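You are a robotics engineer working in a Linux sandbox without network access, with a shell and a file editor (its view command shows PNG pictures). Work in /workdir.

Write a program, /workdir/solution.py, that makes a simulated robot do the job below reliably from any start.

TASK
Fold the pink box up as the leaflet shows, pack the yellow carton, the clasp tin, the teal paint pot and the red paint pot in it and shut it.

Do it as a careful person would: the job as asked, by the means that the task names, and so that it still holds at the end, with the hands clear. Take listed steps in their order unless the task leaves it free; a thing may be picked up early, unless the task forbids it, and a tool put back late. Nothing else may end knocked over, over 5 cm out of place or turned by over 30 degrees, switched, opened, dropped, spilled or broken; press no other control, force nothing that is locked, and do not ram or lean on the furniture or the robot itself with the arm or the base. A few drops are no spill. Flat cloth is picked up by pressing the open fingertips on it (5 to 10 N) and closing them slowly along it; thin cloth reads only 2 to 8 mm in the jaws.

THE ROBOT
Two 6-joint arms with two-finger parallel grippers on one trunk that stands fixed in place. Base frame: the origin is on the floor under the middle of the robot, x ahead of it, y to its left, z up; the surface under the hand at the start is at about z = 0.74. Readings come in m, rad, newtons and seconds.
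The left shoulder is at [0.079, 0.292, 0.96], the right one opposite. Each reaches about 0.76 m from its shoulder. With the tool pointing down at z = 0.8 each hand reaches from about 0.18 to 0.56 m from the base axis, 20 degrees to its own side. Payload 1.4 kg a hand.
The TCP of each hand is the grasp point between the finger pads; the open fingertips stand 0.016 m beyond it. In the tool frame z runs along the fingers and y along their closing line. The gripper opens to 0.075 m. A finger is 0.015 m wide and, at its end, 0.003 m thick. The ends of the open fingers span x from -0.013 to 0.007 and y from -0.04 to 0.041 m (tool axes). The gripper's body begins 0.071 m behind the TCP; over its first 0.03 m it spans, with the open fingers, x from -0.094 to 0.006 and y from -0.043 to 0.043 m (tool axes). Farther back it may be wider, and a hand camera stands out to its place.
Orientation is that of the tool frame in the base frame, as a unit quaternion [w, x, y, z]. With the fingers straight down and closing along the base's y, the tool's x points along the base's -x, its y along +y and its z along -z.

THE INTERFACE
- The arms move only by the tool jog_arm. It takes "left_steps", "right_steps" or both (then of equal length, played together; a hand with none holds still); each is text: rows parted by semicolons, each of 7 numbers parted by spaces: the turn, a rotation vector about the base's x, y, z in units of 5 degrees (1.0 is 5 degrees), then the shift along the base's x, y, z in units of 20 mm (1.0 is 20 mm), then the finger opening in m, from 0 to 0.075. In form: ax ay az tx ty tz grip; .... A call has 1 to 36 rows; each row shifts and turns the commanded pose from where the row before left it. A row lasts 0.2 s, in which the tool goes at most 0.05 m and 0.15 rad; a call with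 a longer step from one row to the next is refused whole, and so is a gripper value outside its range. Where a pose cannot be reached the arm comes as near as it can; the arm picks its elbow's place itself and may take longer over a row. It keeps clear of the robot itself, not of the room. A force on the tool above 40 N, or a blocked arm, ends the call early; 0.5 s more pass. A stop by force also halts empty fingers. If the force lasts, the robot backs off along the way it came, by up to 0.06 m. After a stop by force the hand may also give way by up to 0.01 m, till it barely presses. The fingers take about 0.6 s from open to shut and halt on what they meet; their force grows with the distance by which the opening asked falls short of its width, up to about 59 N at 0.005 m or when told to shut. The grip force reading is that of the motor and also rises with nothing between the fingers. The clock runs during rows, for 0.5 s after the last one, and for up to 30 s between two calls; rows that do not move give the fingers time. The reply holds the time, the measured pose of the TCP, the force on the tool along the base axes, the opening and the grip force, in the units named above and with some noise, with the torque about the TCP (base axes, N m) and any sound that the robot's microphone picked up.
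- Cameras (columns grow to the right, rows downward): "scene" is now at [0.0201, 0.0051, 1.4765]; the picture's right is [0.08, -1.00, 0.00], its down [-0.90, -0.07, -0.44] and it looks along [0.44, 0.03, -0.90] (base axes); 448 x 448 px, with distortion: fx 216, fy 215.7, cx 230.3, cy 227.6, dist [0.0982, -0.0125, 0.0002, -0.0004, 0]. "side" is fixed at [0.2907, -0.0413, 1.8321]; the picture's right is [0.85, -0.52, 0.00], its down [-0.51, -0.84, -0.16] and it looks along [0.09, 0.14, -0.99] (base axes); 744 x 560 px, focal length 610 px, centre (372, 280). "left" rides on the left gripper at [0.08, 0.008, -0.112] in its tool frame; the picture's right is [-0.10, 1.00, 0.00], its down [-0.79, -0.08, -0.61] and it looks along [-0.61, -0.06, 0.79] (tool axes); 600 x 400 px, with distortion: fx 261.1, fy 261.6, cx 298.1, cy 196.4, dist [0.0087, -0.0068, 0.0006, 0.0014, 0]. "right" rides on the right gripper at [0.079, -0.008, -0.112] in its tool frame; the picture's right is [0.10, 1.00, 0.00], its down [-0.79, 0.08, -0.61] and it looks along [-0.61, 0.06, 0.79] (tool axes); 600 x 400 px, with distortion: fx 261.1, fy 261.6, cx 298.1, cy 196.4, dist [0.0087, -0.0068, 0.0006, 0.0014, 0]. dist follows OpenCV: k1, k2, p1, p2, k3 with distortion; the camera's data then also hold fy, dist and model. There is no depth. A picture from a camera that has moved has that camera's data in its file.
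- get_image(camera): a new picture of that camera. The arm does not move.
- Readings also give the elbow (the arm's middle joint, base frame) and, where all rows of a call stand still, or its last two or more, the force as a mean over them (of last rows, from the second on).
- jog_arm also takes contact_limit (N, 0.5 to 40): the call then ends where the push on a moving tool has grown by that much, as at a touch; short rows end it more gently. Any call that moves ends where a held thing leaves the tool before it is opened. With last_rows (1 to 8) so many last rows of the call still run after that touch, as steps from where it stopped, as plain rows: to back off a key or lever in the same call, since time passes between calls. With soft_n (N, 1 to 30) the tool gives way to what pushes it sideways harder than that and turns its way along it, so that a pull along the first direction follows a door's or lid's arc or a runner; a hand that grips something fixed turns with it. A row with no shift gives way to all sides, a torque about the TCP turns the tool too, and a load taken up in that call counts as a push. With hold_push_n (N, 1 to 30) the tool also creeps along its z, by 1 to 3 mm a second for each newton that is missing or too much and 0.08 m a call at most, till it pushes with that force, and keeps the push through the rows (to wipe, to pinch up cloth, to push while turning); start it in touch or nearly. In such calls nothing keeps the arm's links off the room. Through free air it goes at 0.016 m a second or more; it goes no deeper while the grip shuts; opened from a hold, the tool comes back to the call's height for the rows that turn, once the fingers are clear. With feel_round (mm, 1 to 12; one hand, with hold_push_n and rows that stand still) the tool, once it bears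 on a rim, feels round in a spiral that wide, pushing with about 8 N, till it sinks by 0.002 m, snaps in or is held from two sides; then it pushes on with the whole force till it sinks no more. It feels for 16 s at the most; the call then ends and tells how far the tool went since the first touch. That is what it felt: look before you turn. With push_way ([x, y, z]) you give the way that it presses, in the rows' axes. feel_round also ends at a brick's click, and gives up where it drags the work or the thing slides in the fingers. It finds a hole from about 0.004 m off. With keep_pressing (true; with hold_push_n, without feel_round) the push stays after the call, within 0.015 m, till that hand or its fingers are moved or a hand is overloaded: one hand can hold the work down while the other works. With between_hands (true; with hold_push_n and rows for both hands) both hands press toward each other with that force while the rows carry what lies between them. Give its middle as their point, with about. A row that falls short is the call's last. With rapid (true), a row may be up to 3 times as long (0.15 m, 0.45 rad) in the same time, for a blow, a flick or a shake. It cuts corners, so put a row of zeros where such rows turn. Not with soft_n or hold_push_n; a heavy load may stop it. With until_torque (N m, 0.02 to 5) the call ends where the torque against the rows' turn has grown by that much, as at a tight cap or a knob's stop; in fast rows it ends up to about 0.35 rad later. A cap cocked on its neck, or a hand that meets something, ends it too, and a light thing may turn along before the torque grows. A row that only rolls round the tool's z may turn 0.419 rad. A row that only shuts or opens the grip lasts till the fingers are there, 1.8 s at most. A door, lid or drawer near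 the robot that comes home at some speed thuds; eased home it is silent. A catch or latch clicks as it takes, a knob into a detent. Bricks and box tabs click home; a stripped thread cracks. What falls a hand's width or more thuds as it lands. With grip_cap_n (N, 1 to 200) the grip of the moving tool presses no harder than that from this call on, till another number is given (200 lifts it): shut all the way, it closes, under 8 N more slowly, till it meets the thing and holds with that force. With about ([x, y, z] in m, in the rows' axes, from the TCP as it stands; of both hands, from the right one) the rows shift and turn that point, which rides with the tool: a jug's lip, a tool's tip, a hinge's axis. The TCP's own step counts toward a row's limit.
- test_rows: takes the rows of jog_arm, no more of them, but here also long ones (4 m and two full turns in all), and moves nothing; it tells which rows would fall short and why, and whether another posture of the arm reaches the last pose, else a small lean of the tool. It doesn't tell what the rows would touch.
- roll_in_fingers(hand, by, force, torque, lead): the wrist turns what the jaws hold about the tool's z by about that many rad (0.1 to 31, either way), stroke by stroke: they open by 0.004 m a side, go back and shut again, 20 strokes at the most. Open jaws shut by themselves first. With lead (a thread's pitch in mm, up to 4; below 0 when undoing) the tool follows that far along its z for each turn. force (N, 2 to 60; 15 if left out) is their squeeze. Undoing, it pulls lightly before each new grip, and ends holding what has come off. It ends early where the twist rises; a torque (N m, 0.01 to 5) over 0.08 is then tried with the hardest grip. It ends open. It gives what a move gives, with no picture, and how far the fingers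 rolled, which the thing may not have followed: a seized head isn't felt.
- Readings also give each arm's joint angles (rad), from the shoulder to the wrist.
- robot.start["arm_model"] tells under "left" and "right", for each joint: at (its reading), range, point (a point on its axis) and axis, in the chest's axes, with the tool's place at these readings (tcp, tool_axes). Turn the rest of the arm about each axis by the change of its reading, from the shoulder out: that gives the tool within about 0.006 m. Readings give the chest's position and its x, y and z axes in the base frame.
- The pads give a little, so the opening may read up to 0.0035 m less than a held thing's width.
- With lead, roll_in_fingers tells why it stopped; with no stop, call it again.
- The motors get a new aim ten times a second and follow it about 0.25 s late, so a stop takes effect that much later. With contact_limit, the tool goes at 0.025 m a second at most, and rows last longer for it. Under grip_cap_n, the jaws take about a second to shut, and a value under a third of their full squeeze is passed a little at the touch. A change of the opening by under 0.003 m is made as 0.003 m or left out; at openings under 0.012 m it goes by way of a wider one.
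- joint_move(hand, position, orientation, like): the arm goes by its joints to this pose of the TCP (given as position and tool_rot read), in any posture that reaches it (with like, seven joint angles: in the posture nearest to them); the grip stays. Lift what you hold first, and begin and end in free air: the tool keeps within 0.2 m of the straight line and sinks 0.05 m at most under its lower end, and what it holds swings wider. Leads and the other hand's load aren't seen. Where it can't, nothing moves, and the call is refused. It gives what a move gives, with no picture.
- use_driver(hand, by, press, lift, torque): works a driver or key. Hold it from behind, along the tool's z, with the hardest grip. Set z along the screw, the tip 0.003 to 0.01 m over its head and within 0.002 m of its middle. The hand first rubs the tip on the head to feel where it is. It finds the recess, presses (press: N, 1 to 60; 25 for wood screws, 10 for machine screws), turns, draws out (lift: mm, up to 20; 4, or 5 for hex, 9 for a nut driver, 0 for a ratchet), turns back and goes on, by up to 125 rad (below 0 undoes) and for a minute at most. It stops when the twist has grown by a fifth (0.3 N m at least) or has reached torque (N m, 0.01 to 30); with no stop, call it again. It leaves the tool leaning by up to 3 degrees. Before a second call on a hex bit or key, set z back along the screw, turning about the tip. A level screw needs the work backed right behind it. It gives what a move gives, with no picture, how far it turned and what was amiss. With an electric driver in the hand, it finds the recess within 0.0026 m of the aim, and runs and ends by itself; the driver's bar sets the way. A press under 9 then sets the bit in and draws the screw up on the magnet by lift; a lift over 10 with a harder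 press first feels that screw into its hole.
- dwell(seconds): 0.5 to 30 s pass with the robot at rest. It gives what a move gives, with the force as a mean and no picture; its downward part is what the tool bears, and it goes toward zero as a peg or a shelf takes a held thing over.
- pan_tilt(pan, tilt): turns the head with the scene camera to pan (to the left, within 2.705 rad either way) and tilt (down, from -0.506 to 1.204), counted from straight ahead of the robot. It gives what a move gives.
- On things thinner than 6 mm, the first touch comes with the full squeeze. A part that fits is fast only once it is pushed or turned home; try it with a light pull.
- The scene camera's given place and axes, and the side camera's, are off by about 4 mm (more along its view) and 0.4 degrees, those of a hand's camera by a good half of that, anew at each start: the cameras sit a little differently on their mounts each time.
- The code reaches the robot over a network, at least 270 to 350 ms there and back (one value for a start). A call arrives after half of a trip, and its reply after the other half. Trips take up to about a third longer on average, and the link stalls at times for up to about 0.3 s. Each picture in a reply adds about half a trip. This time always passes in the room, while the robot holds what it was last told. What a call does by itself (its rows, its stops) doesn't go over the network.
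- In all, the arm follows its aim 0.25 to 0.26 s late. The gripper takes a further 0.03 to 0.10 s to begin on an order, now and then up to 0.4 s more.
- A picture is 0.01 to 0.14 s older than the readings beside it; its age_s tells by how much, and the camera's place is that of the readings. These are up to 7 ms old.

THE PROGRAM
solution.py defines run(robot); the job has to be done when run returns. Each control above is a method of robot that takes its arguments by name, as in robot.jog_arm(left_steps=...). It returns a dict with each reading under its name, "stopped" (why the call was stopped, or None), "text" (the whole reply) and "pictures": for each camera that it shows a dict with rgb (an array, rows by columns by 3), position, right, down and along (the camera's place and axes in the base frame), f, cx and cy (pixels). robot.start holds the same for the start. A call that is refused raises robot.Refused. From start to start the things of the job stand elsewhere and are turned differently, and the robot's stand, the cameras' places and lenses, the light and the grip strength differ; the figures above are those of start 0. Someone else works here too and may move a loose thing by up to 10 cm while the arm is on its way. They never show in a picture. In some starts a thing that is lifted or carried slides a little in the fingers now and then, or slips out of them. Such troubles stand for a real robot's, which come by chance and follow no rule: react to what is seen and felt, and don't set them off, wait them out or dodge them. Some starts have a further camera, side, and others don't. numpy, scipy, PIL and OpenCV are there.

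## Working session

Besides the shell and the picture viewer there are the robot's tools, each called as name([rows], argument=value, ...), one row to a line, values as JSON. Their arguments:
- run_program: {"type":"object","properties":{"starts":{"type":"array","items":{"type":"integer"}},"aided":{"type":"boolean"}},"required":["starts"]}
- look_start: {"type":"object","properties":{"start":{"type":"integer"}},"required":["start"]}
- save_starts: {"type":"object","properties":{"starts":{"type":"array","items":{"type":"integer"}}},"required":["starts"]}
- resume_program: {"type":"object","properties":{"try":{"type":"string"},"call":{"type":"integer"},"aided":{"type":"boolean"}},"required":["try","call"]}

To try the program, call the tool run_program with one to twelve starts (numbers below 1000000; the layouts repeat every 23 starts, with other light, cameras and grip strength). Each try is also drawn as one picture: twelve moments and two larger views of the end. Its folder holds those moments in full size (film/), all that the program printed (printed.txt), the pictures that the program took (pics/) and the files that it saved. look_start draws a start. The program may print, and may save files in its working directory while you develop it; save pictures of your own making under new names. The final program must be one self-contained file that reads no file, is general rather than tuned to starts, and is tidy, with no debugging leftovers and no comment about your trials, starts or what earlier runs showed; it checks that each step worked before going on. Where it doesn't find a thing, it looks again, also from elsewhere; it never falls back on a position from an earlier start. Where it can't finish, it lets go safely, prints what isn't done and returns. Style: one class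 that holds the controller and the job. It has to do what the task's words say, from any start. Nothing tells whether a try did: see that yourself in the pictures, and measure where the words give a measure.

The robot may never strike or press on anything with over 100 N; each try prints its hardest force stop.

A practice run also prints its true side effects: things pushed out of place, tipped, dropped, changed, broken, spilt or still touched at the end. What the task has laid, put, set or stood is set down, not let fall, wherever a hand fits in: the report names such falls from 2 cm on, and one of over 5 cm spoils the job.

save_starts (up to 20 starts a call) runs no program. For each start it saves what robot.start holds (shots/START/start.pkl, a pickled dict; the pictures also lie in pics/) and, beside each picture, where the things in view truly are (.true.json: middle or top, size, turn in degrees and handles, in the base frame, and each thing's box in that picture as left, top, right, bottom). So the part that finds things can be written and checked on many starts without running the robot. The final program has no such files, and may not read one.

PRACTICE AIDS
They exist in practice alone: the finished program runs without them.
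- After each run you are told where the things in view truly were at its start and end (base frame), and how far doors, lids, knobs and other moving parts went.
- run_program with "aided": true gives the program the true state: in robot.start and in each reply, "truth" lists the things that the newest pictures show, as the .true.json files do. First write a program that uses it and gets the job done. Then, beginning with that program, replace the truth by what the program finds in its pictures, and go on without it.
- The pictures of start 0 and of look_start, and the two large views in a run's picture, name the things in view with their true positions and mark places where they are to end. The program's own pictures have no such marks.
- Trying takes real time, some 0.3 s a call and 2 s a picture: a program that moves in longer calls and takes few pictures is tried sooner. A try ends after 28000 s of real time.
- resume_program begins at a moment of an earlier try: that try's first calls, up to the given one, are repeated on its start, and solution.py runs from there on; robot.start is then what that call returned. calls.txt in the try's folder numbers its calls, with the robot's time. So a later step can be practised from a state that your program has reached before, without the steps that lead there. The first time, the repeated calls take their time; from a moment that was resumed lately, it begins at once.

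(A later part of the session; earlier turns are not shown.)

```bash
cd /workdir && cat src/30_fold.py
```

```text
    # ------------------------------------------------------------------ working on the card

    def press(self, spots, force, others=None):
        """Sets each hand's shut fingertips on its point, with its tool axes, and bears down.

        Hands in `others` go to their aims meanwhile.
        """
        goals = {hand: self.tip_at(point + 10 * EZ, axes) for hand, (point, axes) in spots.items()}
        self.travel({**goals, **(others or {})})
        self.settle(*goals, *(others or {}), within=1.5)
        self.move({hand: [self.tip_at(point, axes), self.tip_at(point, axes), self.tip_at(point, axes, force=-force * EZ)]
                   for hand, (point, axes) in spots.items()}, speed=40)

    def let_go(self, *hands, rise=60.0):
        self.move({hand: [self.shifted(hand, 0 * EZ), self.shifted(hand, 8 * EZ), self.shifted(hand, rise * EZ)]
                   for hand in hands})

    def release(self, hand, grip):
        """Opens the fingers and rises from what they held."""
        self.go(hand, self.shifted(hand, 0 * EZ))
        self.go(hand, self.shifted(hand, 0 * EZ, grip=grip), grip_cap_n=200)
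        self.go(hand, self.shifted(hand, 70 * EZ))

    def pitch_for(self, point):
        """How far forward a hand has to point to work at a place."""
        return float(np.clip((point[0] - 440) / 4, 0, 35))

    @staticmethod
    def pivot(place):
        """The middle of the flat blank."""
        return flat(place) + about(EZ, place[2]) @ EY * PIVOT

    def on_stroke(self, start, end, part):
        """The blank's place part of the way from one place to another."""
        yaw = start[2] + part * wrap(end[2] - start[2])
        return flat((1 - part) * self.pivot(start) + part * self.pivot(end) - self.pivot((0, 0, yaw)), yaw)

    def next_stroke(self, place):
        """Where one stroke takes the blank: first to its station, and only there round."""
        goal = self.stations()[0]
        swing = wrap(goal[2] - place[2])
        most = 15 if np.linalg.norm(self.pivot(goal) - self.pivot(place)) > 30 else 48
        yaw = place[2] + np.clip(swing, -most, most)
        return flat(self.pivot(goal) - self.pivot((0, 0, yaw)), yaw)

    def slide(self, goal):
        """One stroke that draws the flat blank to a place, with a fingertip of each hand on it.

        The fingertips stand as far apart as they can, or they would slip instead of turning it,
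        and they are steep enough for their pads to bear on the card.
        """
        parts = np.linspace(0, 1, 11)
        places = [self.on_stroke(self.place, goal, part) for part in parts]
        tracks = [np.array([flat(place, CARD) + about(EZ, place[2]) @ flat(hold) for place in places]) for hold in HOLDS]

        def stance(hand, track):
            return self.stance(hand, EY, 12 * SIDE[hand], min(33, 10 + self.pitch_for(track.max(0))))

        def usable(hand, track):
            aims = [self.tip_at(point, stance(hand, track)) for point in track[::5]]
            return track[:, 0].min() > 325 and all(
                self.slack(hand, aim) > 0.15 and self.clearance(aim) > 4 for aim in aims)

        def drawing(hand, track):
            heading = unit(np.gradient(track, axis=0))
            return [self.tip_at(point, stance(hand, track), force=12 * (0.55 * way - EZ)) for point, way in zip(track, heading)]

        pairs = itertools.product(*([track for track in tracks if usable(hand, track)] for hand in SIDE))
        pairs = [pair for pair in pairs if (pair[0] - pair[1])[:, 1].min() > 100]
        if not pairs:
            raise Stuck("the hands cannot reach the blank")
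        pair = dict(zip(SIDE, max(pairs, key=lambda pair: (
            min(np.linalg.norm(pair[0][0] - pair[1][0]), 300) - np.max(pair, initial=500) / 3))))
        self.press({hand: (track[0], stance(hand, track)) for hand, track in pair.items()}, 12)
        self.move({hand: drawing(hand, track) for hand, track in pair.items()}, speed=60)
        self.let_go(*SIDE)
        self.place = goal

    def lay_blank(self):
        """Brings the flat blank to its station, with the lid away from the robot."""
        for _ in range(10):
            off = self.place - self.stations()[0]
            if -6 < off[0] < 18 and abs(off[1]) < 16 and abs(wrap(off[2])) < 6:
                return
            self.slide(self.next_stroke(self.place))
            self.look(0, 20)
        raise Stuck("the blank could not be laid straight")

    def crease(self, name):
        """Middle of the crease of a panel whose parent lies flat, and the way out from it."""
        panel = PANELS[name]
        return self.spot(*panel.crease, CARD / 2), self.way(*panel.out)

    def on_arc(self, name, radius, angle):
        """The point of a panel's underside at a distance from its crease, and the way it folds there."""
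        middle, out = self.crease(name)
        cos, sin = polar(angle)
        normal = EZ * cos - out * sin
        return middle + radius * (out * cos + EZ * sin) - CARD / 2 * normal, normal

    def start_side(self, hand, raised):
        """Starts a side's crease: one hand holds the side down, the other lifts the card by its far edge.

        An edge that lies flat is held by friction alone, so it is first lifted just a little. After
        that it stays off the table (it is `raised`), and the finger gets under it.
        """
        middle, out = self.crease(hand + " side")
        lifter, span = OTHER[hand], 218.5

        def lifting(angle, back=0.0, push=0.0, down=0.0, tilt=4.0):
            cos, sin = polar(angle)
            along = EZ * sin - out * cos
            return self.tip_at(middle + (span + back) * along - 0.5 * EZ, self.stance(lifter, -out, tilt),
                               75, -out, -push * along - down * EZ)

        def carrying(angle):
            under = np.interp(angle, (5, 45), (0, 14)) + np.interp(angle, (0, 10), (2, 11 if raised else 4))
            return lifting(angle, -under, np.interp(angle, (5, 25), (5, 2)), tilt=np.interp(angle, (0, 15), (12, 30)))

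        ready = lifting(0, 6)._replace(tcp=lifting(0, 6).tcp + 8 * EZ)
        self.press({hand: (middle + 13 * out + CARD / 2 * EZ, self.stance(hand, out, 15))}, 28, {lifter: ready})
        for _ in range(0 if raised else 4):
            self.go(lifter, lifting(0, 6), lifting(0, 6, 0, 8), lifting(0, 2, 4, 8), lifting(0, 0, 8, 8),
                    lifting(0, 0, 11.5, 8), lifting(0, 0, 10.5, 4),
                    *(lifting(angle, 0, 10.5) for angle in (0.5, 1, 3, 7, 12, 17, 22)), speed=28)
            held = np.linalg.norm(self.tip(lifter, -out) - middle) > span - 15
            self.go(lifter, *(lifting(angle, 0, 7) for angle in (16, 10, 6, 3) if held),
                    lifting(3 if held else 20, 12), ready, speed=100)
            if held:
                break
        self.go(lifter, lifting(0, 6, tilt=10), lifting(0, 6, 0, 5, 10), lifting(0, 2, 4, 5, 10), lifting(0, 0, 7, 4, 10),
                *map(carrying, (1, 3, 6, 10, 15)), speed=50)
        self.go(lifter, *map(carrying, np.linspace(20, 50, 7)), speed=80)
        self.go(lifter, *map(carrying, np.linspace(45, 14, 6)), speed=150)
        self.move({hand: [self.shifted(hand, 0 * EZ), self.shifted(hand, 30 * EZ)],
                   lifter: [*(lifting(angle, -5, 1, tilt=30) for angle in (10, 6, 3)), lifting(2, 14, tilt=30)]}, speed=100)

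    def hold_floor(self, hand, force):
        """Holds the box down by its floor, off its middle on the hand's own side."""
        side = SIDE[hand]
        self.press({hand: (self.spot(-32 * side, 0, CARD), self.stance(hand, self.way(-side, 0), 18))}, force)

    def raise_side(self, hand):
        """Folds a started side well past upright with a finger from underneath, so that it springs back to it."""
        name, goal = hand + " side", 151
        (middle, out), rest = self.crease(name), self.folds[name]

        def pushing(radius, angle, push=0.0):
            point, normal = self.on_arc(name, radius, angle)
            return self.tip_at(flat(point, max(point[2], 3)), self.stance(hand, out, 42), 30, out, push * normal)

        self.park(hand)
        self.hold_floor(OTHER[hand], 20)
        if rest < 30:
            start = pushing(55.5, 0)
            self.travel({hand: start._replace(tcp=start.tcp + 5 * EZ)})
            self.settle(hand, within=1.5)
            self.go(hand, start, pushing(36.5, 0)._replace(force=-2 * out - EZ), speed=30)
            self.go(hand, *(pushing(35.5, angle, 3.2) for angle in range(10, 71, 10)), speed=40)
            self.go(hand, pushing(37.5, 45), pushing(43.5, 20), pushing(49.5, 10), speed=60)
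            rest = 30
        else:
            self.travel({hand: pushing(55.5, max(rest - 50, 10))})
        self.go(hand, pushing(31, max(rest - 40, 10)),
                *(pushing(33, angle, np.interp(angle, (90, 140), (4.5, 8))) for angle in np.arange(goal, rest - 5, -12)[::-1]),
                speed=40)
        offset = self.tip(hand, out) - middle
        if np.degrees(np.arctan2(offset[2], offset @ out)) < goal - 5:
            self.settle(hand)
        self.go(hand, *(pushing(35, angle) for angle in np.arange(goal - 15, 69, -15)), speed=60)
        self.let_go(*SIDE)
        self.folds[name] = 81

    def fold_sides(self):
        sides = [hand + " side" for hand in SIDE]
        for attempt in range(4):
            for hand in SIDE:
                if self.folds[hand + " side"] < 8:
                    self.start_side(hand, raised=self.folds[OTHER[hand] + " side"] >= 8)
                    self.folds[hand + " side"] = 15
            self.let_go(*SIDE)
            self.look(0, 0, *sides)
            if min(self.folds[name] for name in sides) >= 8:
                break
        else:
            raise Stuck("the side walls could not be lifted off the table")
        self.repeat("the side walls", {hand + " side": (72, partial(self.raise_side, hand)) for hand in SIDE})

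    def repeat(self, what, steps, v=0.0):
        """Does the step for each panel, and again for those that are then seen short of their least angle."""
        for _ in range(4):
            short = [name for name, (least, _) in steps.items() if self.folds[name] < least]
            if not short:
                return
            for name in short:
                steps[name][1]()
            self.look(0, v, *steps)
        if any(self.folds[name] < least for name, (least, _) in steps.items()):
            raise Stuck(f"{what} would not stay folded")

    def fold_ear(self, hand, end):
        """Sweeps an ear round with one finger and pinches it against its side wall.

        The fingertip starts low and far out on the ear, or the side wall would lean in and jam it.
        """
        side, holder = SIDE[hand], OTHER[hand]
        inward = self.way(side, 0)

        def finger(a, b, tilt, pitch, roll, grip, push=(0, 0), z=24):
            axes = about(EZ, side * roll) @ self.stance(hand, -inward, tilt, pitch)
            point = self.spot(side * (a - 86.5), (68.2 + b) * (1 if end == "back" else -1), z)
            return self.tip_at(point, axes, grip, inward, self.way(side * push[0], push[1]))

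        if end == "front":
            sweep = [finger(-28, 52, 25, 0, 0, 0), finger(-8, 52, 25, 0, 10, 0), finger(16, 48, 25, 0, 40, 0, (1, 0)),
                     finger(36, 34, 20, 3, 45, 20, (0.5, 1)), finger(44, 14, 5, 10, 15, 64, (0, 1.5), 26),
                     finger(36, -6, 0, 10, 0, 58, (-0.5, 1.5), 26), finger(26, -14, 0, 10, 0, 36, (-1, 1))]
            pinch = finger(17, -16, 0, 10, 0, 21)
        else:
            sweep = [finger(-28, 42, 30, 0, 0, 0), finger(-6, 42, 30, 0, 0, 0), finger(16, 40, 30, 0, 0, 0, (1, 0)),
                     finger(32, 26, 25, 0, 0, 20, (0.5, -1)), finger(37, 4, 8, 0, 0, 60, (0, -1.5)),
                     finger(32, -16, 0, 0, 0, 54, (-0.5, -1.5)), finger(26, -25, 0, 0, 0, 36, (-1, -1))]
            pinch = finger(17, -27, 0, 0, 0, 21)
        if not self.aim[holder].force.any():
            self.park(hand)
            self.hold_floor(holder, 15)
        self.travel({hand: sweep[0]}, over=85)
        self.settle(hand, within=1.5)
        for aim in sweep[1:]:
            self.go(hand, aim, speed=60)
        self.go(hand, pinch, pinch, pinch, speed=30)
        back = [aim._replace(force=np.zeros(3)) for aim in sweep[:3:-1]]
        self.go(hand, *back, back[-1]._replace(tcp=back[-1].tcp + 45 * EZ), speed=80)
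        self.folds[f"{hand} {end} ear"] = 80

    def fold_ears(self):
        self.repeat("the ears", {f"{hand} {end} ear": (66, partial(self.fold_ear, hand, end))
                                 for hand in ("right", "left") for end in ("front", "back")})

    def grasp_side(self, hand, pitch=0.0):
        """Takes the side wall on the hand's own side between the fingers."""
        side = SIDE[hand]
        self.park(OTHER[hand])
        for _ in range(3):
            aim = self.tip_at(self.spot(-86.5 * side, 20, 14), self.stance(hand, self.way(side, 0), 0, pitch), 44)
            self.travel({hand: aim})
            self.settle(hand, within=1.5)
            self.go(hand, aim._replace(grip=0), grip_cap_n=30)
            if np.linalg.norm(self.true_pose(hand)[0] - aim.tcp) < 8:
                return
            self.release(hand, 44)
            self.look(0, 0)
        raise Stuck("the side wall could not be taken")

    def carry(self, hand, goal):
        """Draws the box that the hand holds over the table to another place."""
        aim, change = self.shifted(hand, 0 * EZ), goal - self.place
        change[2] = wrap(change[2])
        aims = []
        for part in np.linspace(0.1, 1, 10):
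            swing = about(EZ, part * change[2])
            aims.append(aim._replace(tcp=flat(self.place + part * change) + swing @ (aim.tcp - flat(self.place)),
                                     axes=swing @ aim.axes))
        self.go(hand, *aims, speed=80)
        self.settle(hand, within=1.5)
        self.place = self.place + change

    def at_front(self, hand, v, z, tilt, grip=0.0, force=(0, 0)):
        """The aim of the hand that works the front wall, by its finger on the lid's side."""
        back = self.way(0, 1)
        upright = np.column_stack([self.way(-SIDE[hand], 0), SIDE[hand] * back, -EZ])
        axes = about(self.way(1, 0), tilt) @ about(back, -15 * SIDE[hand]) @ upright
        point = self.spot(-SIDE[hand] * np.interp(v, (-150, -60), (22, 38)), v, z)
        return self.tip_at(point, axes, grip, back, self.way(0, *force))

    def roll_front(self, hand):
        """Raises the front wall and rolls the inner wall over the ears.

        The other hand holds a side wall. It lifts the box first, so that a finger gets under the edge.
        A finger that has lost the edge runs ahead of its aim.
        """
        holder = OTHER[hand]
        hold, finger = self.shifted(holder, 0 * EZ), partial(self.at_front, hand)

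        def raising(angle, push=2.5):
            cos, sin = polar(angle)
            radius = np.interp(angle, (5, 25, 80), (92, 84, 79))
            return finger(-74 - radius * cos, 1 + radius * sin, np.interp(angle, (5, 40), (30, 38)),
                          np.interp(angle, (40, 80), (0, 34)), (push, 1.5 * cos))

        for push in 3, 4, 5:
            self.travel({hand: finger(-179, 12, 30)})
            self.settle(hand, within=1.5)
            self.go(holder, hold._replace(tcp=hold.tcp + 62 * EZ), speed=60)
            self.go(hand, finger(-176, 6, 30), finger(-163, 6, 30, 0, (push, 0)), speed=30)
            self.move({hand: [raising(angle, push) for angle in np.linspace(6, 22, 9)],
                       holder: [hold._replace(tcp=hold.tcp + rise * EZ) for rise in np.linspace(54, 0, 8)]
                       + [hold._replace(force=-15 * EZ)]}, speed=60)
            self.go(hand, raising(35), speed=60)
            if (self.true_pose(hand)[0] - self.aim[hand].tcp) @ self.way(0, 1, 1) < 8:
                break
        else:
            raise Stuck("the front wall could not be lifted")
        for angle in 50, 65, 80, 92:
            self.go(hand, raising(angle), speed=60)
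        for step in [(-54, 81, 38, 38, (4, -2)), (-38, 70, 38, 44, (4, -4)), (-32, 52, 33, 50, (4, -6)),
                     (-35, 32, 20, 41, (4, -9)), (-42, 16, 6, 30, (4, -10)), (-43, 6, 0, 28, (3, -6)),
                     (-43, 6, 0, 28, (3, 0))]:
            self.go(hand, finger(*step), speed=50)

    def latch(self, hand):
        """Pinches the inner wall home; the other hand bears on its top, and the tabs snap in as the pinch eases."""
        finger, presser, self.clicks = partial(self.at_front, hand), OTHER[hand], 0
        top = self.spot(70 * SIDE[hand], -68, 48), self.stance(presser, self.way(SIDE[hand], 0), 15, 12)
        self.go(hand, finger(-50, 10, 0, 20, (2, 0)), finger(-57, 11, 0, 16), speed=40, grip_cap_n=200)
        self.go(hand, finger(-61, 11, 0), grip_cap_n=45)
        self.release(presser, 44)
        self.press({presser: top}, 12)
        for force, squeeze in (26, 10), (31, 20), (34, 45), (34, 10):
            self.go(presser, self.tip_at(*top, force=-force * EZ), speed=40)
            self.go(hand, finger(-59, 11, 0, 14), grip_cap_n=200)
            self.go(hand, finger(-61, 11, 0), grip_cap_n=squeeze)
            if self.clicks >= 2:
                break
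        self.go(hand, finger(-38, 12, 0, 56), grip_cap_n=200)
        self.go(hand, finger(-38, 62, 0, 56))
        self.let_go(*SIDE)

    def fold_front(self):
        """Makes the double front wall, whose two tabs are heard to snap in.

        The side that is not held is set upright first, or its ear would stand in the way.
        """
        self.grasp_side("right")
        self.release("right", 44)
        self.grasp_side("left")
        self.carry("left", self.stations()[1])
        self.folds["left side"] = 90
        self.glance("right", 20, -40)
        self.roll_front("right")
        self.latch("right")
        if self.clicks < 2:
            raise Stuck("the tabs of the inner wall did not snap in")
        self.folds.update(TRAY)

    def tip_tray(self, hand, angle):
        """Tips the held tray over its back edge, so that the table starts the back wall's crease."""
        hold, edge = self.shifted(hand, 0 * EZ), self.spot(0, 71.5)

        def tipped(by):
            swing = about(self.way(1, 0), -by)
            return hold._replace(tcp=edge + swing @ (hold.tcp - edge), axes=swing @ hold.axes, force=-by / 12 * EZ)

        self.go(hand, hold, grip_cap_n=200)
        self.go(hand, *map(tipped, np.linspace(0, angle, 7)), tipped(angle), speed=40)
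        self.go(hand, *map(tipped, np.linspace(angle, 0, 7)), speed=60)
        self.folds["back wall"] = 14

    def on_panel(self, name, u, v, folds):
        """A point in the middle of a panel's card and its inward normal, when the box is folded this far."""
        axes, shift = (part[list(PANELS).index(name)] for part in self.frames(self.place, {**self.folds, **folds}))
        return shift + axes @ (u, v, 0), axes[:, 2]

    def fold_lid_part(self, hand, name, goal, held_at):
        """Folds a wing or the flap: a finger goes under the hovering lid, which the other hand then holds down."""
        holder, (middle, out) = OTHER[hand], self.crease(name)
        axes, hover = self.stance(hand, out, 42, self.pitch_for(middle)), self.folds["back wall"]
        holding = self.stance(holder, -out, 20, 10 + self.pitch_for(middle))

        def pushing(angle, push=0.0, radius=None):
            point, normal = self.on_arc(name, radius or np.interp(angle, (90, 135), (27, 31)), angle)
            return self.tip_at(flat(point, max(point[2], 7)), axes, np.interp(angle, (20, 70), (70, 26)), out, push * normal)

        def pressing(wall, force=0.0):
            point, normal = self.on_panel("lid", held_at, 185, {"back wall": wall, "lid": 0})
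            return self.tip_at(point + CARD / 2 * normal, holding, force=-force * EZ)

        self.park(*SIDE)
        self.travel({hand: pushing(0, radius=66), holder: pressing(hover + 10)})
        self.settle(hand, holder, within=1.5)
        self.go(hand, pushing(0, radius=29), speed=80)
        self.go(holder, *map(pressing, np.linspace(hover, 0, 4)), pressing(0, 22), speed=40)
        for angle in range(15, goal + 1, 15):
            self.go(hand, pushing(angle, max(5.5, 2 + angle / 25) * (angle > self.folds[name])), speed=30)
            if angle in (45, 90, 120):
                self.settle(hand, within=4)
        if goal == 180:
            self.go(hand, *[pushing(goal, 18)] * 12)
        self.go(hand, *(pushing(angle, radius=30) for angle in np.arange(goal - 15, goal / 2 - 25, -15)), speed=60)
        self.go(holder, pressing(0), pressing(hover / 2), pressing(hover + 5), speed=80)
        self.let_go(*SIDE)
        self.folds[name] = goal / 2

    def fold_wings(self):
        """Starts the back wall, so that the lid hovers, and folds the lid's wings upright."""
        self.grasp_side("left")
        self.tip_tray("left", 48)
        self.carry("left", self.stations()[2])
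        self.release("left", 44)
        self.look(0, 40, "back wall")
        for hand, side in SIDE.items():
            self.repeat("a wing", {hand + " wing": (82, partial(self.fold_lid_part, hand, hand + " wing", 180, -12 * side))}, 110)

    def fold_flap(self):
        """Turns the box sideways and folds the lid's flap half way, where it stays springy."""
        self.grasp_side("left", 20)
        self.carry("left", self.stations()[3])
        self.release("left", 44)
        self.look(0, 100, "back wall")
        self.repeat("the flap", {"flap": (35, partial(self.fold_lid_part, "right", "flap", 105, 0))}, 190)

    def swing_lid(self, hand):
        """Swings the lid over while the other hand steadies the tray, till the jaws straddle its back corner."""
        holder, back = OTHER[hand], self.way(0, 1)

        def pushing(wall, lid, along, force=1.5, lean=42.0, grip=0.0):
            point, normal = self.on_panel("lid", 0, 116.6 + along, {"back wall": wall, "lid": lid})
            point = point - (CARD / 2 + 1) * normal
            return self.tip_at(flat(point, max(point[2], 10)), self.stance(hand, back, lean, 12), grip, -back, force * normal)

        self.park(*SIDE)
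        self.press({holder: (self.spot(0, -66, 48), self.stance(holder, -back, 55, 10))}, 10, {hand: pushing(0, 0, 175, 0)})
        self.go(hand, pushing(0, 0, 128, 0), pushing(22, 3, 126), pushing(36, 7, 124), pushing(55, 11, 122),
                pushing(72, 11, 120), pushing(90, 11, 118), pushing(90, 30, 112), pushing(90, 45, 100, 2, 35),
                pushing(90, 56, 84, 2, 25), pushing(90, 63, 66, 2, 18), speed=80)
        self.go(hand, pushing(90, 63, 60, 2, 18, 75), pushing(90, 64, 57, 2, 32, 75), self.straddling(hand, 25), speed=60)
        if self.error(hand) > 8.5:
            raise Stuck("the jaws did not get round the back of the box")
        self.settle(hand, within=2)
        self.go(holder, self.shifted(holder, 0 * EZ), self.shifted(holder, self.way(0, -34, 14)),
                self.shifted(holder, self.way(0, -50, 40)), speed=60)

    def straddling(self, hand, gape, push=0.0, down=3.0):
        """The aim with one finger high on the back wall and the other on the lid, which gapes by this angle."""
        back = self.way(0, 1)
        return self.tip_at(self.spot(0, 72, 32), self.stance(hand, back, 12 + 0.95 * gape, 12), 75, back, -push * back - down * EZ)

    def tuck_flap(self, hand):
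        """Bends the springy flap in behind the front wall, while the other hand backs the box and holds the lid."""
        backer, back, rest = OTHER[hand], self.way(0, 1), self.folds["flap"]
        axes = self.stance(hand, -back, 48, 10)

        def guiding(gape, angle):
            point, normal = self.on_panel("flap", 0, 272, {"back wall": 90, "lid": 90 - gape, "flap": angle})
            push = np.clip(0.17 * (angle - rest), 0, 8)
            return self.tip_at(point - (CARD / 2 - 0.27 * push) * normal, axes, 30, -back, push * normal)

        def both(*steps, speed):
            aims = [guiding(*step) for step in steps]
            self.move({hand: aims, backer: [self.straddling(backer, min(25, gape + 2), 0.6 * aim.force @ back)
                                            for (gape, _), aim in zip(steps, aims)]}, speed=speed)

        ready = guiding(33, rest)
        self.go(hand, ready._replace(tcp=ready.tcp - 35 * back), ready, speed=80)
        self.settle(hand, within=1.5)
        both((27, rest + 2), (24, 64), (23, 78), speed=40)
        both((22, 95), (21, 111), speed=40)
        self.settle(hand, backer, within=2)
        both((17, 111), (14, 107), (11.5, 102), speed=25)
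        self.settle(hand, within=2.5)
        self.move({backer: [self.straddling(backer, 8, 3, 8), self.straddling(backer, 3, 0, 8)],
                   hand: [self.shifted(hand, self.way(0, -10, 2)), self.shifted(hand, self.way(0, -35, 14))]}, speed=20)
        if self.error(backer) > 8:
            raise Stuck("something keeps the lid from coming down")
        self.press({hand: (self.spot(0, -45, 47.6), self.stance(hand, -back, 30, 10))}, 8)
        self.go(backer, self.shifted(backer, self.way(0, 8, 4)), self.shifted(backer, self.way(0, 20, 60)))
        self.let_go(hand)
        self.folds.update(SHUT)
```

```bash
cd /workdir && ls runs/068_start74/ runs/068_start74/film runs/068_start74/pics | head -120; grep -n "LOOK\|MARK\|>>\|note\|TROUBLE" runs/068_start74/log.txt | cut -c1-220 | tail -70
```

```text
runs/068_start74/:
calls.txt
film
film.png
log.txt
pics
printed.txt
shot_004.pkl
shot_007.pkl
shot_009.pkl
shot_011.pkl
shot_013.pkl
shot_015.pkl
shot_017.pkl
shot_019.pkl
shot_021.pkl
shot_024.pkl
shot_026.pkl
shot_028.pkl
shot_030.pkl
shot_032.pkl
shot_034.pkl
shot_036.pkl
shot_038.pkl
shot_042.pkl
shot_046.pkl
shot_048.pkl
shot_060.pkl
shot_062.pkl
shot_077.pkl
shot_079.pkl
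shot_099.pkl
shot_106.pkl
shot_127.pkl
shot_160.pkl
shot_212.pkl
shot_222.pkl
shot_276.pkl
shot_303.pkl
shot_328.pkl
shot_341.pkl
shot_359.pkl
shot_364.pkl
shot_368.pkl
shot_371.pkl
shot_373.pkl
shot_383.pkl
shot_385.pkl
shot_389.pkl
shot_401.pkl
shot_405.pkl
shot_410.pkl
shot_421.pkl
shot_426.pkl
shot_429.pkl
shot_440.pkl
shot_472.pkl
shot_499.pkl
solution.py

runs/068_start74/film:
00_0s.png
01_35s.png
02_73s.png
03_127s.png
04_179s.png
05_257s.png
06_363s.png
07_502s.png
08_657s.png
09_790s.png
10_925s.png
11_1045s.png

runs/068_start74/pics:
000_left.json
000_left.png
000_right.json
000_right.png
000_scene.json
000_scene.png
000_side.json
000_side.png
005_scene.json
005_scene.png
009_left.json
009_left.png
011_left.json
011_left.png
014_left.json
014_left.png
016_left.json
016_left.png
019_left.json
019_left.png
021_left.json
021_left.png
024_left.json
024_left.png
026_left.json
026_left.png
030_right.json
030_right.png
033_right.json
033_right.png
036_right.json
036_right.png
038_right.json
038_right.png
041_right.json
041_right.png
043_right.json
043_right.png
046_right.json
046_right.png
049_right.json
049_right.png
054_scene.json
054_scene.png
059_left.json
24:   note head yellow carton [ 506.  -144.5   78. ] 0.57 T [ 500. -147.  -98.]
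25:== MARK survey call 44 t93  | 464 82 1 y-109 t0
27:   note seen red paint pot [486.5 269.    0. ] 0.81 3.81 T [483. 265. 140.]
29:   note seen red paint pot [486. 269.   0.] 0.81 0.5 T [483. 265. 140.]
41:   note seen yellow carton [ 503.5 -147.5   83. ] 0.78 3.91 T [ 500. -147.  -98.]
43:   note seen yellow carton [ 503.  -148.5   83. ] 0.75 1.12 T [ 500. -147.  -98.]
58:   note seen clasp tin [ 613.5 -164.5    0. ] 0.74 3.64 T [ 609. -164. -147.]
60:   note seen clasp tin [ 613.5 -165.5    0. ] 0.75 1.0 T [ 609. -164. -147.]
71:== MARK clear_the_way call 90 t166  | 464 82 1 y-109 t0
80:   LOOK #99 share 0.85 [395.3  55.1 -98.2] err [ 5.3  3.1 -0.2] 
87:   LOOK #106 share 0.86 [381.   43.8 -90.9] err [ 6.   2.8 -0.9] 
88:== MARK lay_blank call 107 t205  | 375 41 2 y-90 t0
108:   LOOK #127 share 0.88 [378.7  45.6 -90.9] err [ 4.7  3.6 -0.9] LS 22/21 RS 17/14
141:   LOOK #160 share 0.85 [379.3  47.2 -91. ] err [ 5.3  3.2 -1. ] LS 82/81 RS 83/84
142:== MARK fold_sides call 161 t322 LS=81 RS=84 LFE=-8 RFE=-14 LBE=-8 RBE=-14 | 374 44 2 y-90 t0
193:   LOOK #212 share 0.87 [378.2  47.5 -90.9] err [ 5.2  2.5 -0.9] RFE 79/80 RBE 79/80 LFE 78/79 LBE 78/79
194:== MARK fold_ears call 213 t418 LS=78 RS=79 LFE=79 RFE=80 LBE=79 RBE=80 | 373 45 1 y-90 t0
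203:   LOOK #222 share 0.82 [415.1  38.4 -45. ] err [ 4.1  1.4 -0. ] 
218:   >> #237 stopped in row 2 (right hand): the held thing left the tool; the commanded pose is now the measured one
219:   >> #238 stopped in row 1 (right hand): the held thing left the tool; the commanded pose is now the measured one
223:   >> #240 stopped in row 1 (right hand): the held thing left the tool; the commanded pose is now the measured one
227:   >> #243 stopped in row 2 (right hand): the held thing left the tool; the commanded pose is now the measured one
238:   >> #253 heard: click, click
244:== MARK fold_front call 258 t497 LS=89 RS=89 LFE=90 RFE=90 LBE=79 RBE=79 FW=89 WT=87 IW=92 | 413 44 2 y-45 t0
262:   LOOK #276 share 0.90 [350.   37.2 -90.4] err [ 4.   2.2 -0.4] BW 14/13
289:   LOOK #303 share 0.91 [353.8  36.6 -89.6] err [ 5.8  2.6 -0.6] LW 103/100
314:   LOOK #328 share 0.92 [356.7  34.3 -89.7] err [ 5.7  2.3 -0.7] RW 103/100
315:== MARK fold_wings call 329 t633 LS=90 RS=89 LFE=90 RFE=90 LBE=79 RBE=79 FW=89 WT=85 IW=94 BW=11 | 351 32 1 y-89 t0
327:   LOOK #341 share 0.86 [ 401.   103.7 -180.4] err [ 5.   2.7 -0.4] BW 11/11
345:   LOOK #359 share 0.89 [ 399.2  100.2 -180. ] err [ 3.2 -0.8 -0. ] FL 56/52
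346:== MARK fold_flap call 360 t702 LS=90 RS=89 LBE=79 RBE=79 WT=85 BW=12 LW=100 RW=100 FL=52 | 396 101 1 y-180 t0
352:   LOOK #368 share 0.85 [ 402.   105.8 -180.1] err [ 6.   4.8 -0.1] 
355:   note seen yellow carton [ 552.5 -332.5   -1. ] 0.77 6.0 T [ 548. -332.  179.]
357:   note seen yellow carton [ 552. -335.   -1.] 0.77 2.55 T [ 548. -332.  179.]
367:   LOOK #383 share 0.85 [ 401.1  105.3 -180. ] err [5.1 4.3 0. ] 
369:   note seen clasp tin [ 546. -236.    0.] 0.74 4.61 T [ 543. -237. -148.]
373:   note seen clasp tin [ 546.5 -238.     0. ] 0.74 2.06 T [ 543. -237. -148.]
385:   LOOK #401 share 0.85 [ 401.8  105.6 -180.2] err [ 5.8  4.6 -0.2] 
389:   note seen teal paint pot [471.5 330.5   0. ] 0.76 4.92 T [469. 329. 139.]
394:   note seen teal paint pot [472.5 331.5   0. ] 0.77 1.41 T [469. 329. 139.]
405:   LOOK #421 share 0.85 [ 401.5  104.9 -180.1] err [ 5.5  3.9 -0.1] 
410:   note seen red paint pot [403. 315.   0.] 0.79 5.52 T [401. 312. 125.]
413:   note seen red paint pot [402. 316.   0.] 0.79 1.41 T [401. 312. 125.]
424:   LOOK #440 share 0.78 [ 400.5  107.  -180.2] err [ 4.5  6.  -0.2] 
425:== MARK pack_all call 441 t863 LS=90 RS=89 LFE=90 RFE=90 LBE=79 RBE=79 FW=89 WT=85 IW=94 BW=12 | 396 101 1 y-180 t0
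446:   TROUBLE #461 Stuck('something keeps the lid from coming down') ['attempt', 'close', 'tuck_flap']
457:   LOOK #472 share 0.76 [ 401.5  105.7 -179.8] err [5.5 5.7 0.2] BW 89/11 LID 90/32
458:   LOOK #472 share 0.85 [ 400.8  104.7 -179.6] err [4.8 4.7 0.4] BW 12/11 LID 29/32
476:   TROUBLE #489 Stuck('something keeps the lid from coming down') ['attempt', 'close', 'tuck_flap']
486:   LOOK #499 share 0.75 [ 403.2  104.7 -180.1] err [ 7.2  4.7 -0.1] BW 88/11 LID 90/31
487:   LOOK #499 share 0.84 [ 402.4  103.9 -179.9] err [6.4 3.9 0.1] BW 13/11 LID 28/31
506:   TROUBLE #517 Stuck('something keeps the lid from coming down') ['attempt', 'close', 'tuck_flap']
```

```bash
cd /workdir && cat src/00_head.py src/10_arm.py
```

```text
"""Folds the pink mailer box, packs the four things of the kit into it and shuts it.

Lengths are in mm, angles of the card in degrees, joint angles in rad. The world frame is the
robot's base frame lifted to the table top. The box has a frame of its own in the middle of its
floor: u runs across it, v towards the lid.
"""
import itertools
import re
from collections import namedtuple
from contextlib import suppress
from functools import partial

import cv2
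import numpy as np
from scipy import ndimage
from scipy.optimize import least_squares
from scipy.spatial.transform import Rotation

EX, EY, EZ = np.eye(3)
ORIGIN = 740.0 * EZ
SIDE = {"left": 1, "right": -1}
OTHER = {"left": "right", "right": "left"}

# The arms.
JOINT_RANGE = np.array([[-2.58, 2.58], [-1.536, 2.059], [0.035, 3.054],
                        [-1.536, 1.536], [0.035, 3.107], [-2.059, 2.059]])
JOINT_STIFFNESS = 1e3 * np.array([320, 350, 350, 17, 16.5, 10])
JOINT_FRICTION = 1e-3 * np.array([0.7, 1.5, 1.5, 4.5, 4.5, 5.0])
UPPER_ARM, FOREARM, WRIST, ELBOW_KINK = 264.0, 252.24, 74.0, 0.24017
WRIST_TO_TCP = np.array([44.0, 0.0, 166.3])
FINGER_END = 16.0
# What a hand is to do: where its TCP is to be, its tool axes, its opening and the force that it is to exert.
Aim = namedtuple("Aim", "tcp axes grip force")
# A jog row, with the aim, the commanded pose and the joints' last directions that it leaves, and the aims to come.
Row = namedtuple("Row", "text aim pose heading rest")
# Spread of an arm's errors: joint zeros, place of the shoulder, place and turn of its camera.
ARM_SPREAD = np.array([.015, .015, .015, .07, .04, .04, 25, 10, 10, 2, 2, 2, .005, .005, .005])

# Corners of a gripper from the middle of its fingertips: x, y outside the finger, z (tool axes).
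GRIPPER = np.array([(7, 3, 0), (-13, 3, 0), (6, 12, -28), (-40, 12, -28), (6, 33, -62), (-94, 33, -80),
                    (6, 38, -114), (-94, 38, -120), (82, -10, -128), (105, -10, -146)])
TRUNK_FRONT, TRUNK_TOP, SHOULDER_RADIUS = 157.0, 124.0, 75.0

# The things to pack: the hand that takes each, its size, the sums of log red, green and blue by which it
# stands out from the table, how far its shape alone counts from near, its place and heading in the box,
# and how far beside that place it comes down. The lid's wings need the room along the side walls.
Thing = namedtuple("Thing", "hand length width height tints shape slot beside")
THINGS = {
    "yellow carton": Thing("right", 85, 48, 26, [(3, 3, -3)], 0.6, (27, 20, 0), 0),
    "clasp tin": Thing("right", 50, 50, 22, [(3, 3, 3)], 1.0, (-41, 20, 0), -6),
    "teal paint pot": Thing("left", 34, 34, 32, [(-4, 4, 0), (-4, -2, 6)], 0.5, (-32, -29, -90), 0),
    "red paint pot": Thing("left", 34, 34, 32, [(4, -4, 0), (6, 10, -16)], 0.5, (32, -29, -90), 0),
}
PACKING_PITCHES = (16, 24, 32)
ALL_PITCHES = (-24, -16, -8, 0, 8, 16, 24, 32, 41, 50)

# The map of the table, and how far out the trunk hides the table from the head.
CELL, MAP_LOW, MAP_HIGH, HIDDEN = 4.0, (150, -620), (860, 620), 200.0

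# The blank: each panel with its parent, a point of its crease, the way out from it, its corners.
CARD = 2.5
Panel = namedtuple("Panel", "parent crease out corners")


def across(near_width, near, far_width, far):
    """Corners of a panel that lies across the middle line of the blank."""
    return [(-near_width, near), (near_width, near), (far_width, far), (-far_width, far)]


PANELS = {
    "floor": Panel(None, (0, 0), (0, 1), across(86.5, -71.5, 86.5, 71.5)),
    "front wall": Panel("floor", (0, -71.5), (0, -1), across(87.5, -71.5, 87.5, -116.6)),
    "wall top": Panel("front wall", (0, -116.6), (0, -1), across(84, -116.6, 84, -123.4)),
    "inner wall": Panel("wall top", (0, -123.4), (0, -1), across(84, -123.4, 81.5, -167)),
    "back wall": Panel("floor", (0, 71.5), (0, 1), across(87.5, 71.5, 87.5, 116.6)),
    "lid": Panel("back wall", (0, 116.6), (0, 1), across(82, 116.6, 82, 250)),
    "flap": Panel("lid", (0, 250), (0, 1), across(77, 250, 66, 288)),
}
for _name, _parent, _crease, _out, _corners in [
        ("side", "floor", (86.5, 0), (1, 0), [(86.5, -68.2), (132, -68.2), (132, 68.2), (86.5, 68.2)]),
        ("front ear", "{} side", (110, -68.2), (0, -1),
         [(89.5, -68.2), (130, -68.2), (130, -106), (120, -127), (89.5, -127)]),
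        ("back ear", "{} side", (110, 68.2), (0, 1),
         [(89.5, 68.2), (130, 68.2), (130, 101), (120, 121.5), (89.5, 121.5)]),
        ("wing", "lid", (82, 183), (1, 0),
         [(82, 123.5), (94, 127.5), (104, 138), (119.5, 165), (119.5, 229), (82, 244.4)]),
        ("tab", "inner wall", (48, -167), (0, -1), [(31, -167), (64.5, -167), (64, -170), (31.5, -170)])]:
    for _hand, _side in SIDE.items():
        _flip = np.array([-_side, 1])
        PANELS[f"{_hand} {_name}"] = Panel(_parent.format(_hand), _crease * _flip, _out * _flip, _corners * _flip)

SIDES_UP = {f"{hand} {name}": angle for hand in SIDE for name, angle in (("side", 90), ("front ear", 90), ("back ear", 81))}
TRAY = {**SIDES_UP, "front wall": 90, "wall top": 81, "inner wall": 99}
SHUT, AJAR = {"back wall": 88, "lid": 93, "flap": 86}, {"back wall": 45, "lid": 42, "flap": 55}

# Where the box stands for each part of the work (x, y from the lane, turn), how far it is folded when
# it gets there, and the room that the hands need beside it (from and to in u, from and to in v).
Station = namedtuple("Station", "place folds room")
STATIONS = {
    "sides": Station((372, 0, -90), {}, (-215, 215, -5, 90)),
    "front": Station((414, 0, -45), SIDES_UP, (-60, 25, -250, 0)),
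    "wings": Station((350, 0, -90), TRAY, (-220, 220, 180, 270)),
    "lid": Station((400, 60, -180), TRAY, (-80, 5, 0, 390)),
}
PIVOT = 60.0
# Points near the blank's rim by which it is drawn over the table.
HOLDS = [(0, -140), (0, 266)] + [(side * u, v) for side in (1, -1) for u, v in
                                 ((108, -95), (108, 0), (108, 92), (98, 195), (55, -140), (45, 266), (50, 0), (50, 150))]


class Stuck(Exception):
    """The job cannot go on."""


def turn(vector):
    """Rotation matrix of a rotation vector."""
    return cv2.Rodrigues(np.asarray(vector, float))[0]


def turn_of(matrix):
    """Rotation vector of a rotation matrix."""
    return Rotation.from_matrix(matrix).as_rotvec()


def about(axis, degrees):
    return turn(np.asarray(axis) * np.radians(degrees))


def unit(vectors):
    return vectors / np.maximum(np.linalg.norm(vectors, axis=-1, keepdims=True), 1e-9)


def flat(point, z=0.0):
    """The point over or under the given one at height z."""
    return np.array([point[0], point[1], z], float)


def polar(degrees):
    return np.array([np.cos(np.radians(degrees)), np.sin(np.radians(degrees))])


def wrap(degrees, period=360):
    return (degrees + period / 2) % period - period / 2


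class BoxPacker:
    """Drives both arms, reads the cameras and does the job."""

    def __init__(self, robot):
        self.robot = robot
        self.reading = robot.start
        self.skew = {hand: np.zeros(15) for hand in SIDE}
        self.mount, self.sent, self.aim, self.lead, self.heading = {}, {}, {}, {}, {}
        for hand in SIDE:
            self.sync(hand)
            tcp, axes = self.sent[hand]
            eye, view = self.read_place(robot.start["pictures"][hand])
            self.mount[hand] = axes.T @ (eye - tcp), axes.T @ view
        self.place = np.zeros(3)
        self.folds = dict.fromkeys(PANELS, 0.0)
        self.rims = self.borders()
        self.things, self.packed, self.last = {}, {}, {}
        self.misses = {name: [] for name in THINGS}
        self.table, self.lane, self.clicks = None, 0.0, 0
        self.glare = dict.fromkeys(SIDE, 0.0)

    # ------------------------------------------------------------------ kinematics

    @staticmethod
    def forward(hand, q):
        """TCP, tool axes and Jacobian of an ideal arm at these joint angles."""
        side = SIDE[hand]
        radial = flat(polar(np.degrees(-side * q[0])))
        level = np.array([-radial[1], radial[0], 0])
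        base = np.array([60.0, 300 * side, 220])
        shoulder = base + 20 * radial
        slopes = q[1], q[1] + q[2] - ELBOW_KINK, q[1] + q[2] + q[3]
        upper, lower, last = (radial * np.sin(a) + EZ * np.cos(a) for a in slopes)
        elbow = shoulder + UPPER_ARM * upper
        cuff = elbow + FOREARM * lower
        wrist = cuff + WRIST * last
        pivot = np.cross(last, level)
        z = last * np.sin(q[4]) - side * level * np.cos(q[4])
        x = -turn(-side * z * q[5]) @ pivot
        axes = np.column_stack([x, np.cross(z, x), z])
        tcp = wrist + axes @ WRIST_TO_TCP
        joints = np.array([-side * EZ, level, level, level, side * pivot, -side * z])
        arms = tcp - np.array([base, shoulder, elbow, cuff, wrist, wrist])
        return tcp, axes, np.hstack([np.cross(joints, arms), joints]).T

    @staticmethod
    def inverse(hand, tcp, axes):
        """Joint angles of an ideal arm for this pose; the elbow is nearly straight where it is too far."""
        side = SIDE[hand]
        wrist = tcp - axes @ WRIST_TO_TCP - (60, 300 * side, 220)
        radial = unit(flat(wrist))
        level = np.array([-radial[1], radial[0], 0])
        z = axes[:, 2]
        pitch = np.arctan2(z @ radial, -z[2])
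        out, up = wrist @ radial - 20 - WRIST * np.sin(pitch), wrist[2] + WRIST * np.cos(pitch)
        bend = np.arccos(np.clip((out ** 2 + up ** 2 - UPPER_ARM ** 2 - FOREARM ** 2)
                                 / (2 * UPPER_ARM * FOREARM), -1, 0.985))
        lift = np.arctan2(out, up) - np.arctan2(FOREARM * np.sin(bend), UPPER_ARM + FOREARM * np.cos(bend))
        pivot = radial * np.cos(pitch) + EZ * np.sin(pitch)
        roll = np.arctan2(np.cross(pivot, axes[:, 0]) @ z, -pivot @ axes[:, 0])
        return np.array([-side * np.arctan2(radial[1], radial[0]), lift, bend + ELBOW_KINK,
                         np.pi - pitch - lift - bend - ELBOW_KINK,
                         np.pi / 2 + side * np.arcsin(z @ level), side * roll])

    def angles(self, hand):
        """The joint angles as they are read."""
        tcp = 1e3 * np.array(self.reading[hand + "_position"]) - ORIGIN
        axes = Rotation.from_quat(np.roll(self.reading[hand + "_tool_rot"], -1)).as_matrix()
        return self.inverse(hand, tcp, axes)

    def true_pose(self, hand, q=None, skew=None):
        """Where the tool truly is at these readings (the present ones by default)."""
        skew = self.skew[hand] if skew is None else skew
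        tcp, axes, _ = self.forward(hand, (self.angles(hand) if q is None else q) + skew[:6])
        return tcp + skew[6:9], axes

    def joints(self, hand, aim):
        """The readings at which the tool truly is at its aim."""
        return self.inverse(hand, aim.tcp - self.skew[hand][6:9], aim.axes) - self.skew[hand][:6]

    def slack(self, hand, aim):
        """How far the arm is from its joint limits and from full stretch at this aim (rad)."""
        q = self.joints(hand, aim)
        return min(*(q - JOINT_RANGE[:, 0]), *(JOINT_RANGE[:, 1] - q), (q[2] - ELBOW_KINK - 0.25) / 2)

    # ------------------------------------------------------------------ moving

    @staticmethod
    def stance(hand, out, tilt=0.0, pitch=0.0):
        """Tool axes with the jaws closing along `out`.

        The hand leans towards `out` by `tilt` and towards its camera by `pitch`. The camera is on
        the robot's side or on the hand's own.
        """
        camera = np.cross(EZ, out)
        camera = camera * np.sign(camera @ (-1, 0.7 * SIDE[hand], 0))
        upright = np.column_stack([camera, np.cross(camera, EZ), -EZ])
        return about(np.cross(EZ, out), tilt) @ about(np.cross(EZ, camera), pitch) @ upright

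    @staticmethod
    def tip_at(point, axes, grip=0.0, finger=None, force=(0, 0, 0)):
        """The aim that puts a fingertip at a point: the one on the side `finger`, else their middle."""
        shift = 0 if finger is None else np.sign(axes[:, 1] @ finger) * grip / 2
        return Aim(point - axes @ (0, shift, FINGER_END), axes, grip, np.array(force, float))

    def tip(self, hand, finger=None):
        """Where that fingertip is now."""
        tcp, axes = self.true_pose(hand)
        return tcp - self.tip_at(np.zeros(3), axes, self.opening(hand), finger).tcp

    def opening(self, hand):
        return 1e3 * self.reading[hand + "_gripper_width"]

    def sync(self, hand):
        """Takes the measured pose for the commanded one."""
        self.sent[hand] = self.forward(hand, self.angles(hand))[:2]
        grip = self.aim[hand].grip if hand in self.aim else min(75.0, self.opening(hand))
        self.aim[hand] = Aim(*self.true_pose(hand), grip, np.zeros(3))
        self.lead[hand], self.heading[hand] = np.zeros(6), np.zeros(6)

    def rows(self, hand, aims, speed):
        """The jog rows along straight lines through the aims, made up for the give and friction of the joints."""
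        rows, start, (tcp, axes), heading = [], self.aim[hand], self.sent[hand], self.heading[hand]
        before = self.joints(hand, start)
        for index, end in enumerate(aims):
            swing = turn_of(end.axes @ start.axes.T)
            count = max(1, int(np.ceil(max(np.linalg.norm(end.tcp - start.tcp) / (0.2 * speed),
                                           np.linalg.norm(swing) / 0.14))))
            for part in np.arange(1, count + 1) / count:
                aim = Aim(start.tcp + part * (end.tcp - start.tcp), turn(part * swing) @ start.axes,
                          start.grip + part * (end.grip - start.grip), start.force + part * (end.force - start.force))
                q = self.joints(hand, aim)
                heading, before = np.clip(heading + (q - before) / 0.002, -1, 1), q
                load = np.r_[aim.force, np.cross(FINGER_END * aim.axes[:, 2], aim.force)] @ self.forward(hand, q)[2]
                q = q + self.lead[hand] + JOINT_FRICTION * heading + load / JOINT_STIFFNESS
                next_tcp, next_axes, _ = self.forward(hand, np.clip(q, *(JOINT_RANGE + (0.02, -0.02)).T))
                step = np.r_[np.degrees(turn_of(next_axes @ axes.T)) / 5, (next_tcp - tcp) / 20]
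                split = int(max(np.linalg.norm(step[:3]) / 1.7, np.linalg.norm(step[3:]) / 2.45)) + 1
                text = " ".join(f"{x:.4f}" for x in (*step / split, aim.grip / 1e3))
                tcp, axes = next_tcp, next_axes
                rows += [Row(text, aim, (tcp, axes), heading, aims[index:])] * split
            start = end
        return rows

    def move(self, paths, speed=200.0, laden=False, **options):
        """Takes each hand in `paths` through its aims; tells whether they got there unhindered.

        Card that springs out of the fingers ends a call, too. Unless the hand is `laden`, it goes on then.
        """
        rows = {hand: self.rows(hand, aims, speed) for hand, aims in paths.items()}
        length = max(map(len, rows.values()))
        for own in rows.values():
            own += [own[-1]._replace(text=f"0 0 0 0 0 0 {own[-1].aim.grip / 1e3:.4f}")] * (length - len(own))
        for first in range(0, length, 36):
            steps = {hand + "_steps": ";".join(row.text for row in own[first:first + 36]) for hand, own in rows.items()}
            self.reading = self.robot.jog_arm(**steps, **options)
            self.clicks += self.reading["text"].count("click")
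            ended = re.search(r"(?:stopped in|out of reach.*?) row (\d+)", self.reading["text"])
            last = {hand: own[:first + (int(ended[1]) if ended else 36)][-1] for hand, own in rows.items()}
            for hand, row in last.items():
                _, self.aim[hand], self.sent[hand], self.heading[hand], _ = row
            if self.reading["stopped"]:
                onward = "left the tool" in self.reading["text"] and not laden
                rest = {hand: [aim] for hand, aim in self.aim.items() if hand not in paths and aim.force.any()}
                rest.update({hand: row.rest for hand, row in last.items() if onward})
                for hand in SIDE:
                    self.sync(hand)
                return bool(rest) and self.move(rest, speed, **options) and onward
            if ended:
                return False
        return True

    def go(self, hand, *aims, **options):
        return self.move({hand: aims}, **options)

    def shifted(self, hand, shift, **changes):
        """The hand's present aim, shifted and without force."""
        aim = self.aim[hand]
        return aim._replace(**{"tcp": aim.tcp + shift, "force": np.zeros(3), **changes})

    def route(self, hand, goal, over):
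        """Aims that lead to the goal by the joints, with the TCP at least `over` high on the way."""
        ends = [aim._replace(tcp=flat(aim.tcp, max(over, aim.tcp[2])), force=np.zeros(3))
                for aim in (self.aim[hand], goal)]
        first, last = (self.joints(hand, aim) for aim in ends)
        count = 1 + int(max(np.linalg.norm(ends[1].tcp - ends[0].tcp) / 35,
                            np.linalg.norm(turn_of(ends[1].axes @ ends[0].axes.T)) / 0.13))
        aims = ends[:1] if ends[0].tcp[2] > self.aim[hand].tcp[2] + 1 else []
        for part in np.arange(1, count + 1) / count:
            tcp, axes = self.true_pose(hand, first + part * (last - first))
            aims.append(goal._replace(tcp=flat(tcp, max(tcp[2], over)), axes=axes, force=np.zeros(3)))
        return aims + [goal]

    def travel(self, goals, over=110.0):
        """Brings each hand in `goals` to its aim through free air."""
        for _ in range(2):
            for hand in goals:
                self.lead[hand] = np.zeros(6)
            arrived = self.move({hand: self.route(hand, goal, over) for hand, goal in goals.items()})
            astray = [hand for hand, goal in goals.items() if not arrived or self.error(hand) > 6.5
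                      or np.abs(self.joints(hand, goal) - self.angles(hand)).max() > 0.025]
            for hand in astray:
                self.sync(hand)
            if not arrived:
                raise Stuck("an arm was stopped on its way")
            if not astray:
                return

    def error(self, hand):
        return np.linalg.norm(self.true_pose(hand)[0] - self.aim[hand].tcp)

    def settle(self, *hands, within=0.8):
        """Makes up for what the soft joints fall short of the aim."""
        for _ in range(3):
            off = [hand for hand in hands if self.error(hand) > within]
            if not off:
                return
            for hand in off:
                short = np.clip(self.joints(hand, self.aim[hand]) - self.angles(hand), -0.03, 0.03)
                self.lead[hand] += 0.75 * short
                self.heading[hand] = np.clip(self.heading[hand] + np.clip(short / 0.002, -1.2, 1.2), -1, 1)
            self.move({hand: [self.aim[hand]] for hand in off})

    def parked(self, hand):
        return Aim(np.array([250.0, 280 * SIDE[hand], 280]), self.stance(hand, EY, pitch=20),
                   self.aim[hand].grip, np.zeros(3))

    def park(self, *hands):
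        goals = {hand: self.parked(hand) for hand in hands
                 if np.linalg.norm(self.aim[hand].tcp - self.parked(hand).tcp) > 20}
        if goals:
            self.travel(goals, over=130)

    def swing_aside(self):
        """Both hands from their parking places to where they hide nothing from the head camera."""
        aims = {}
        for hand, side in SIDE.items():
            swing, base = about(EZ, 45 * side), np.array([60.0, 300 * side, 0])
            aim = self.parked(hand)
            aims[hand] = aim._replace(tcp=base + swing @ (aim.tcp - base), axes=swing @ aim.axes)
        self.travel(aims)
```

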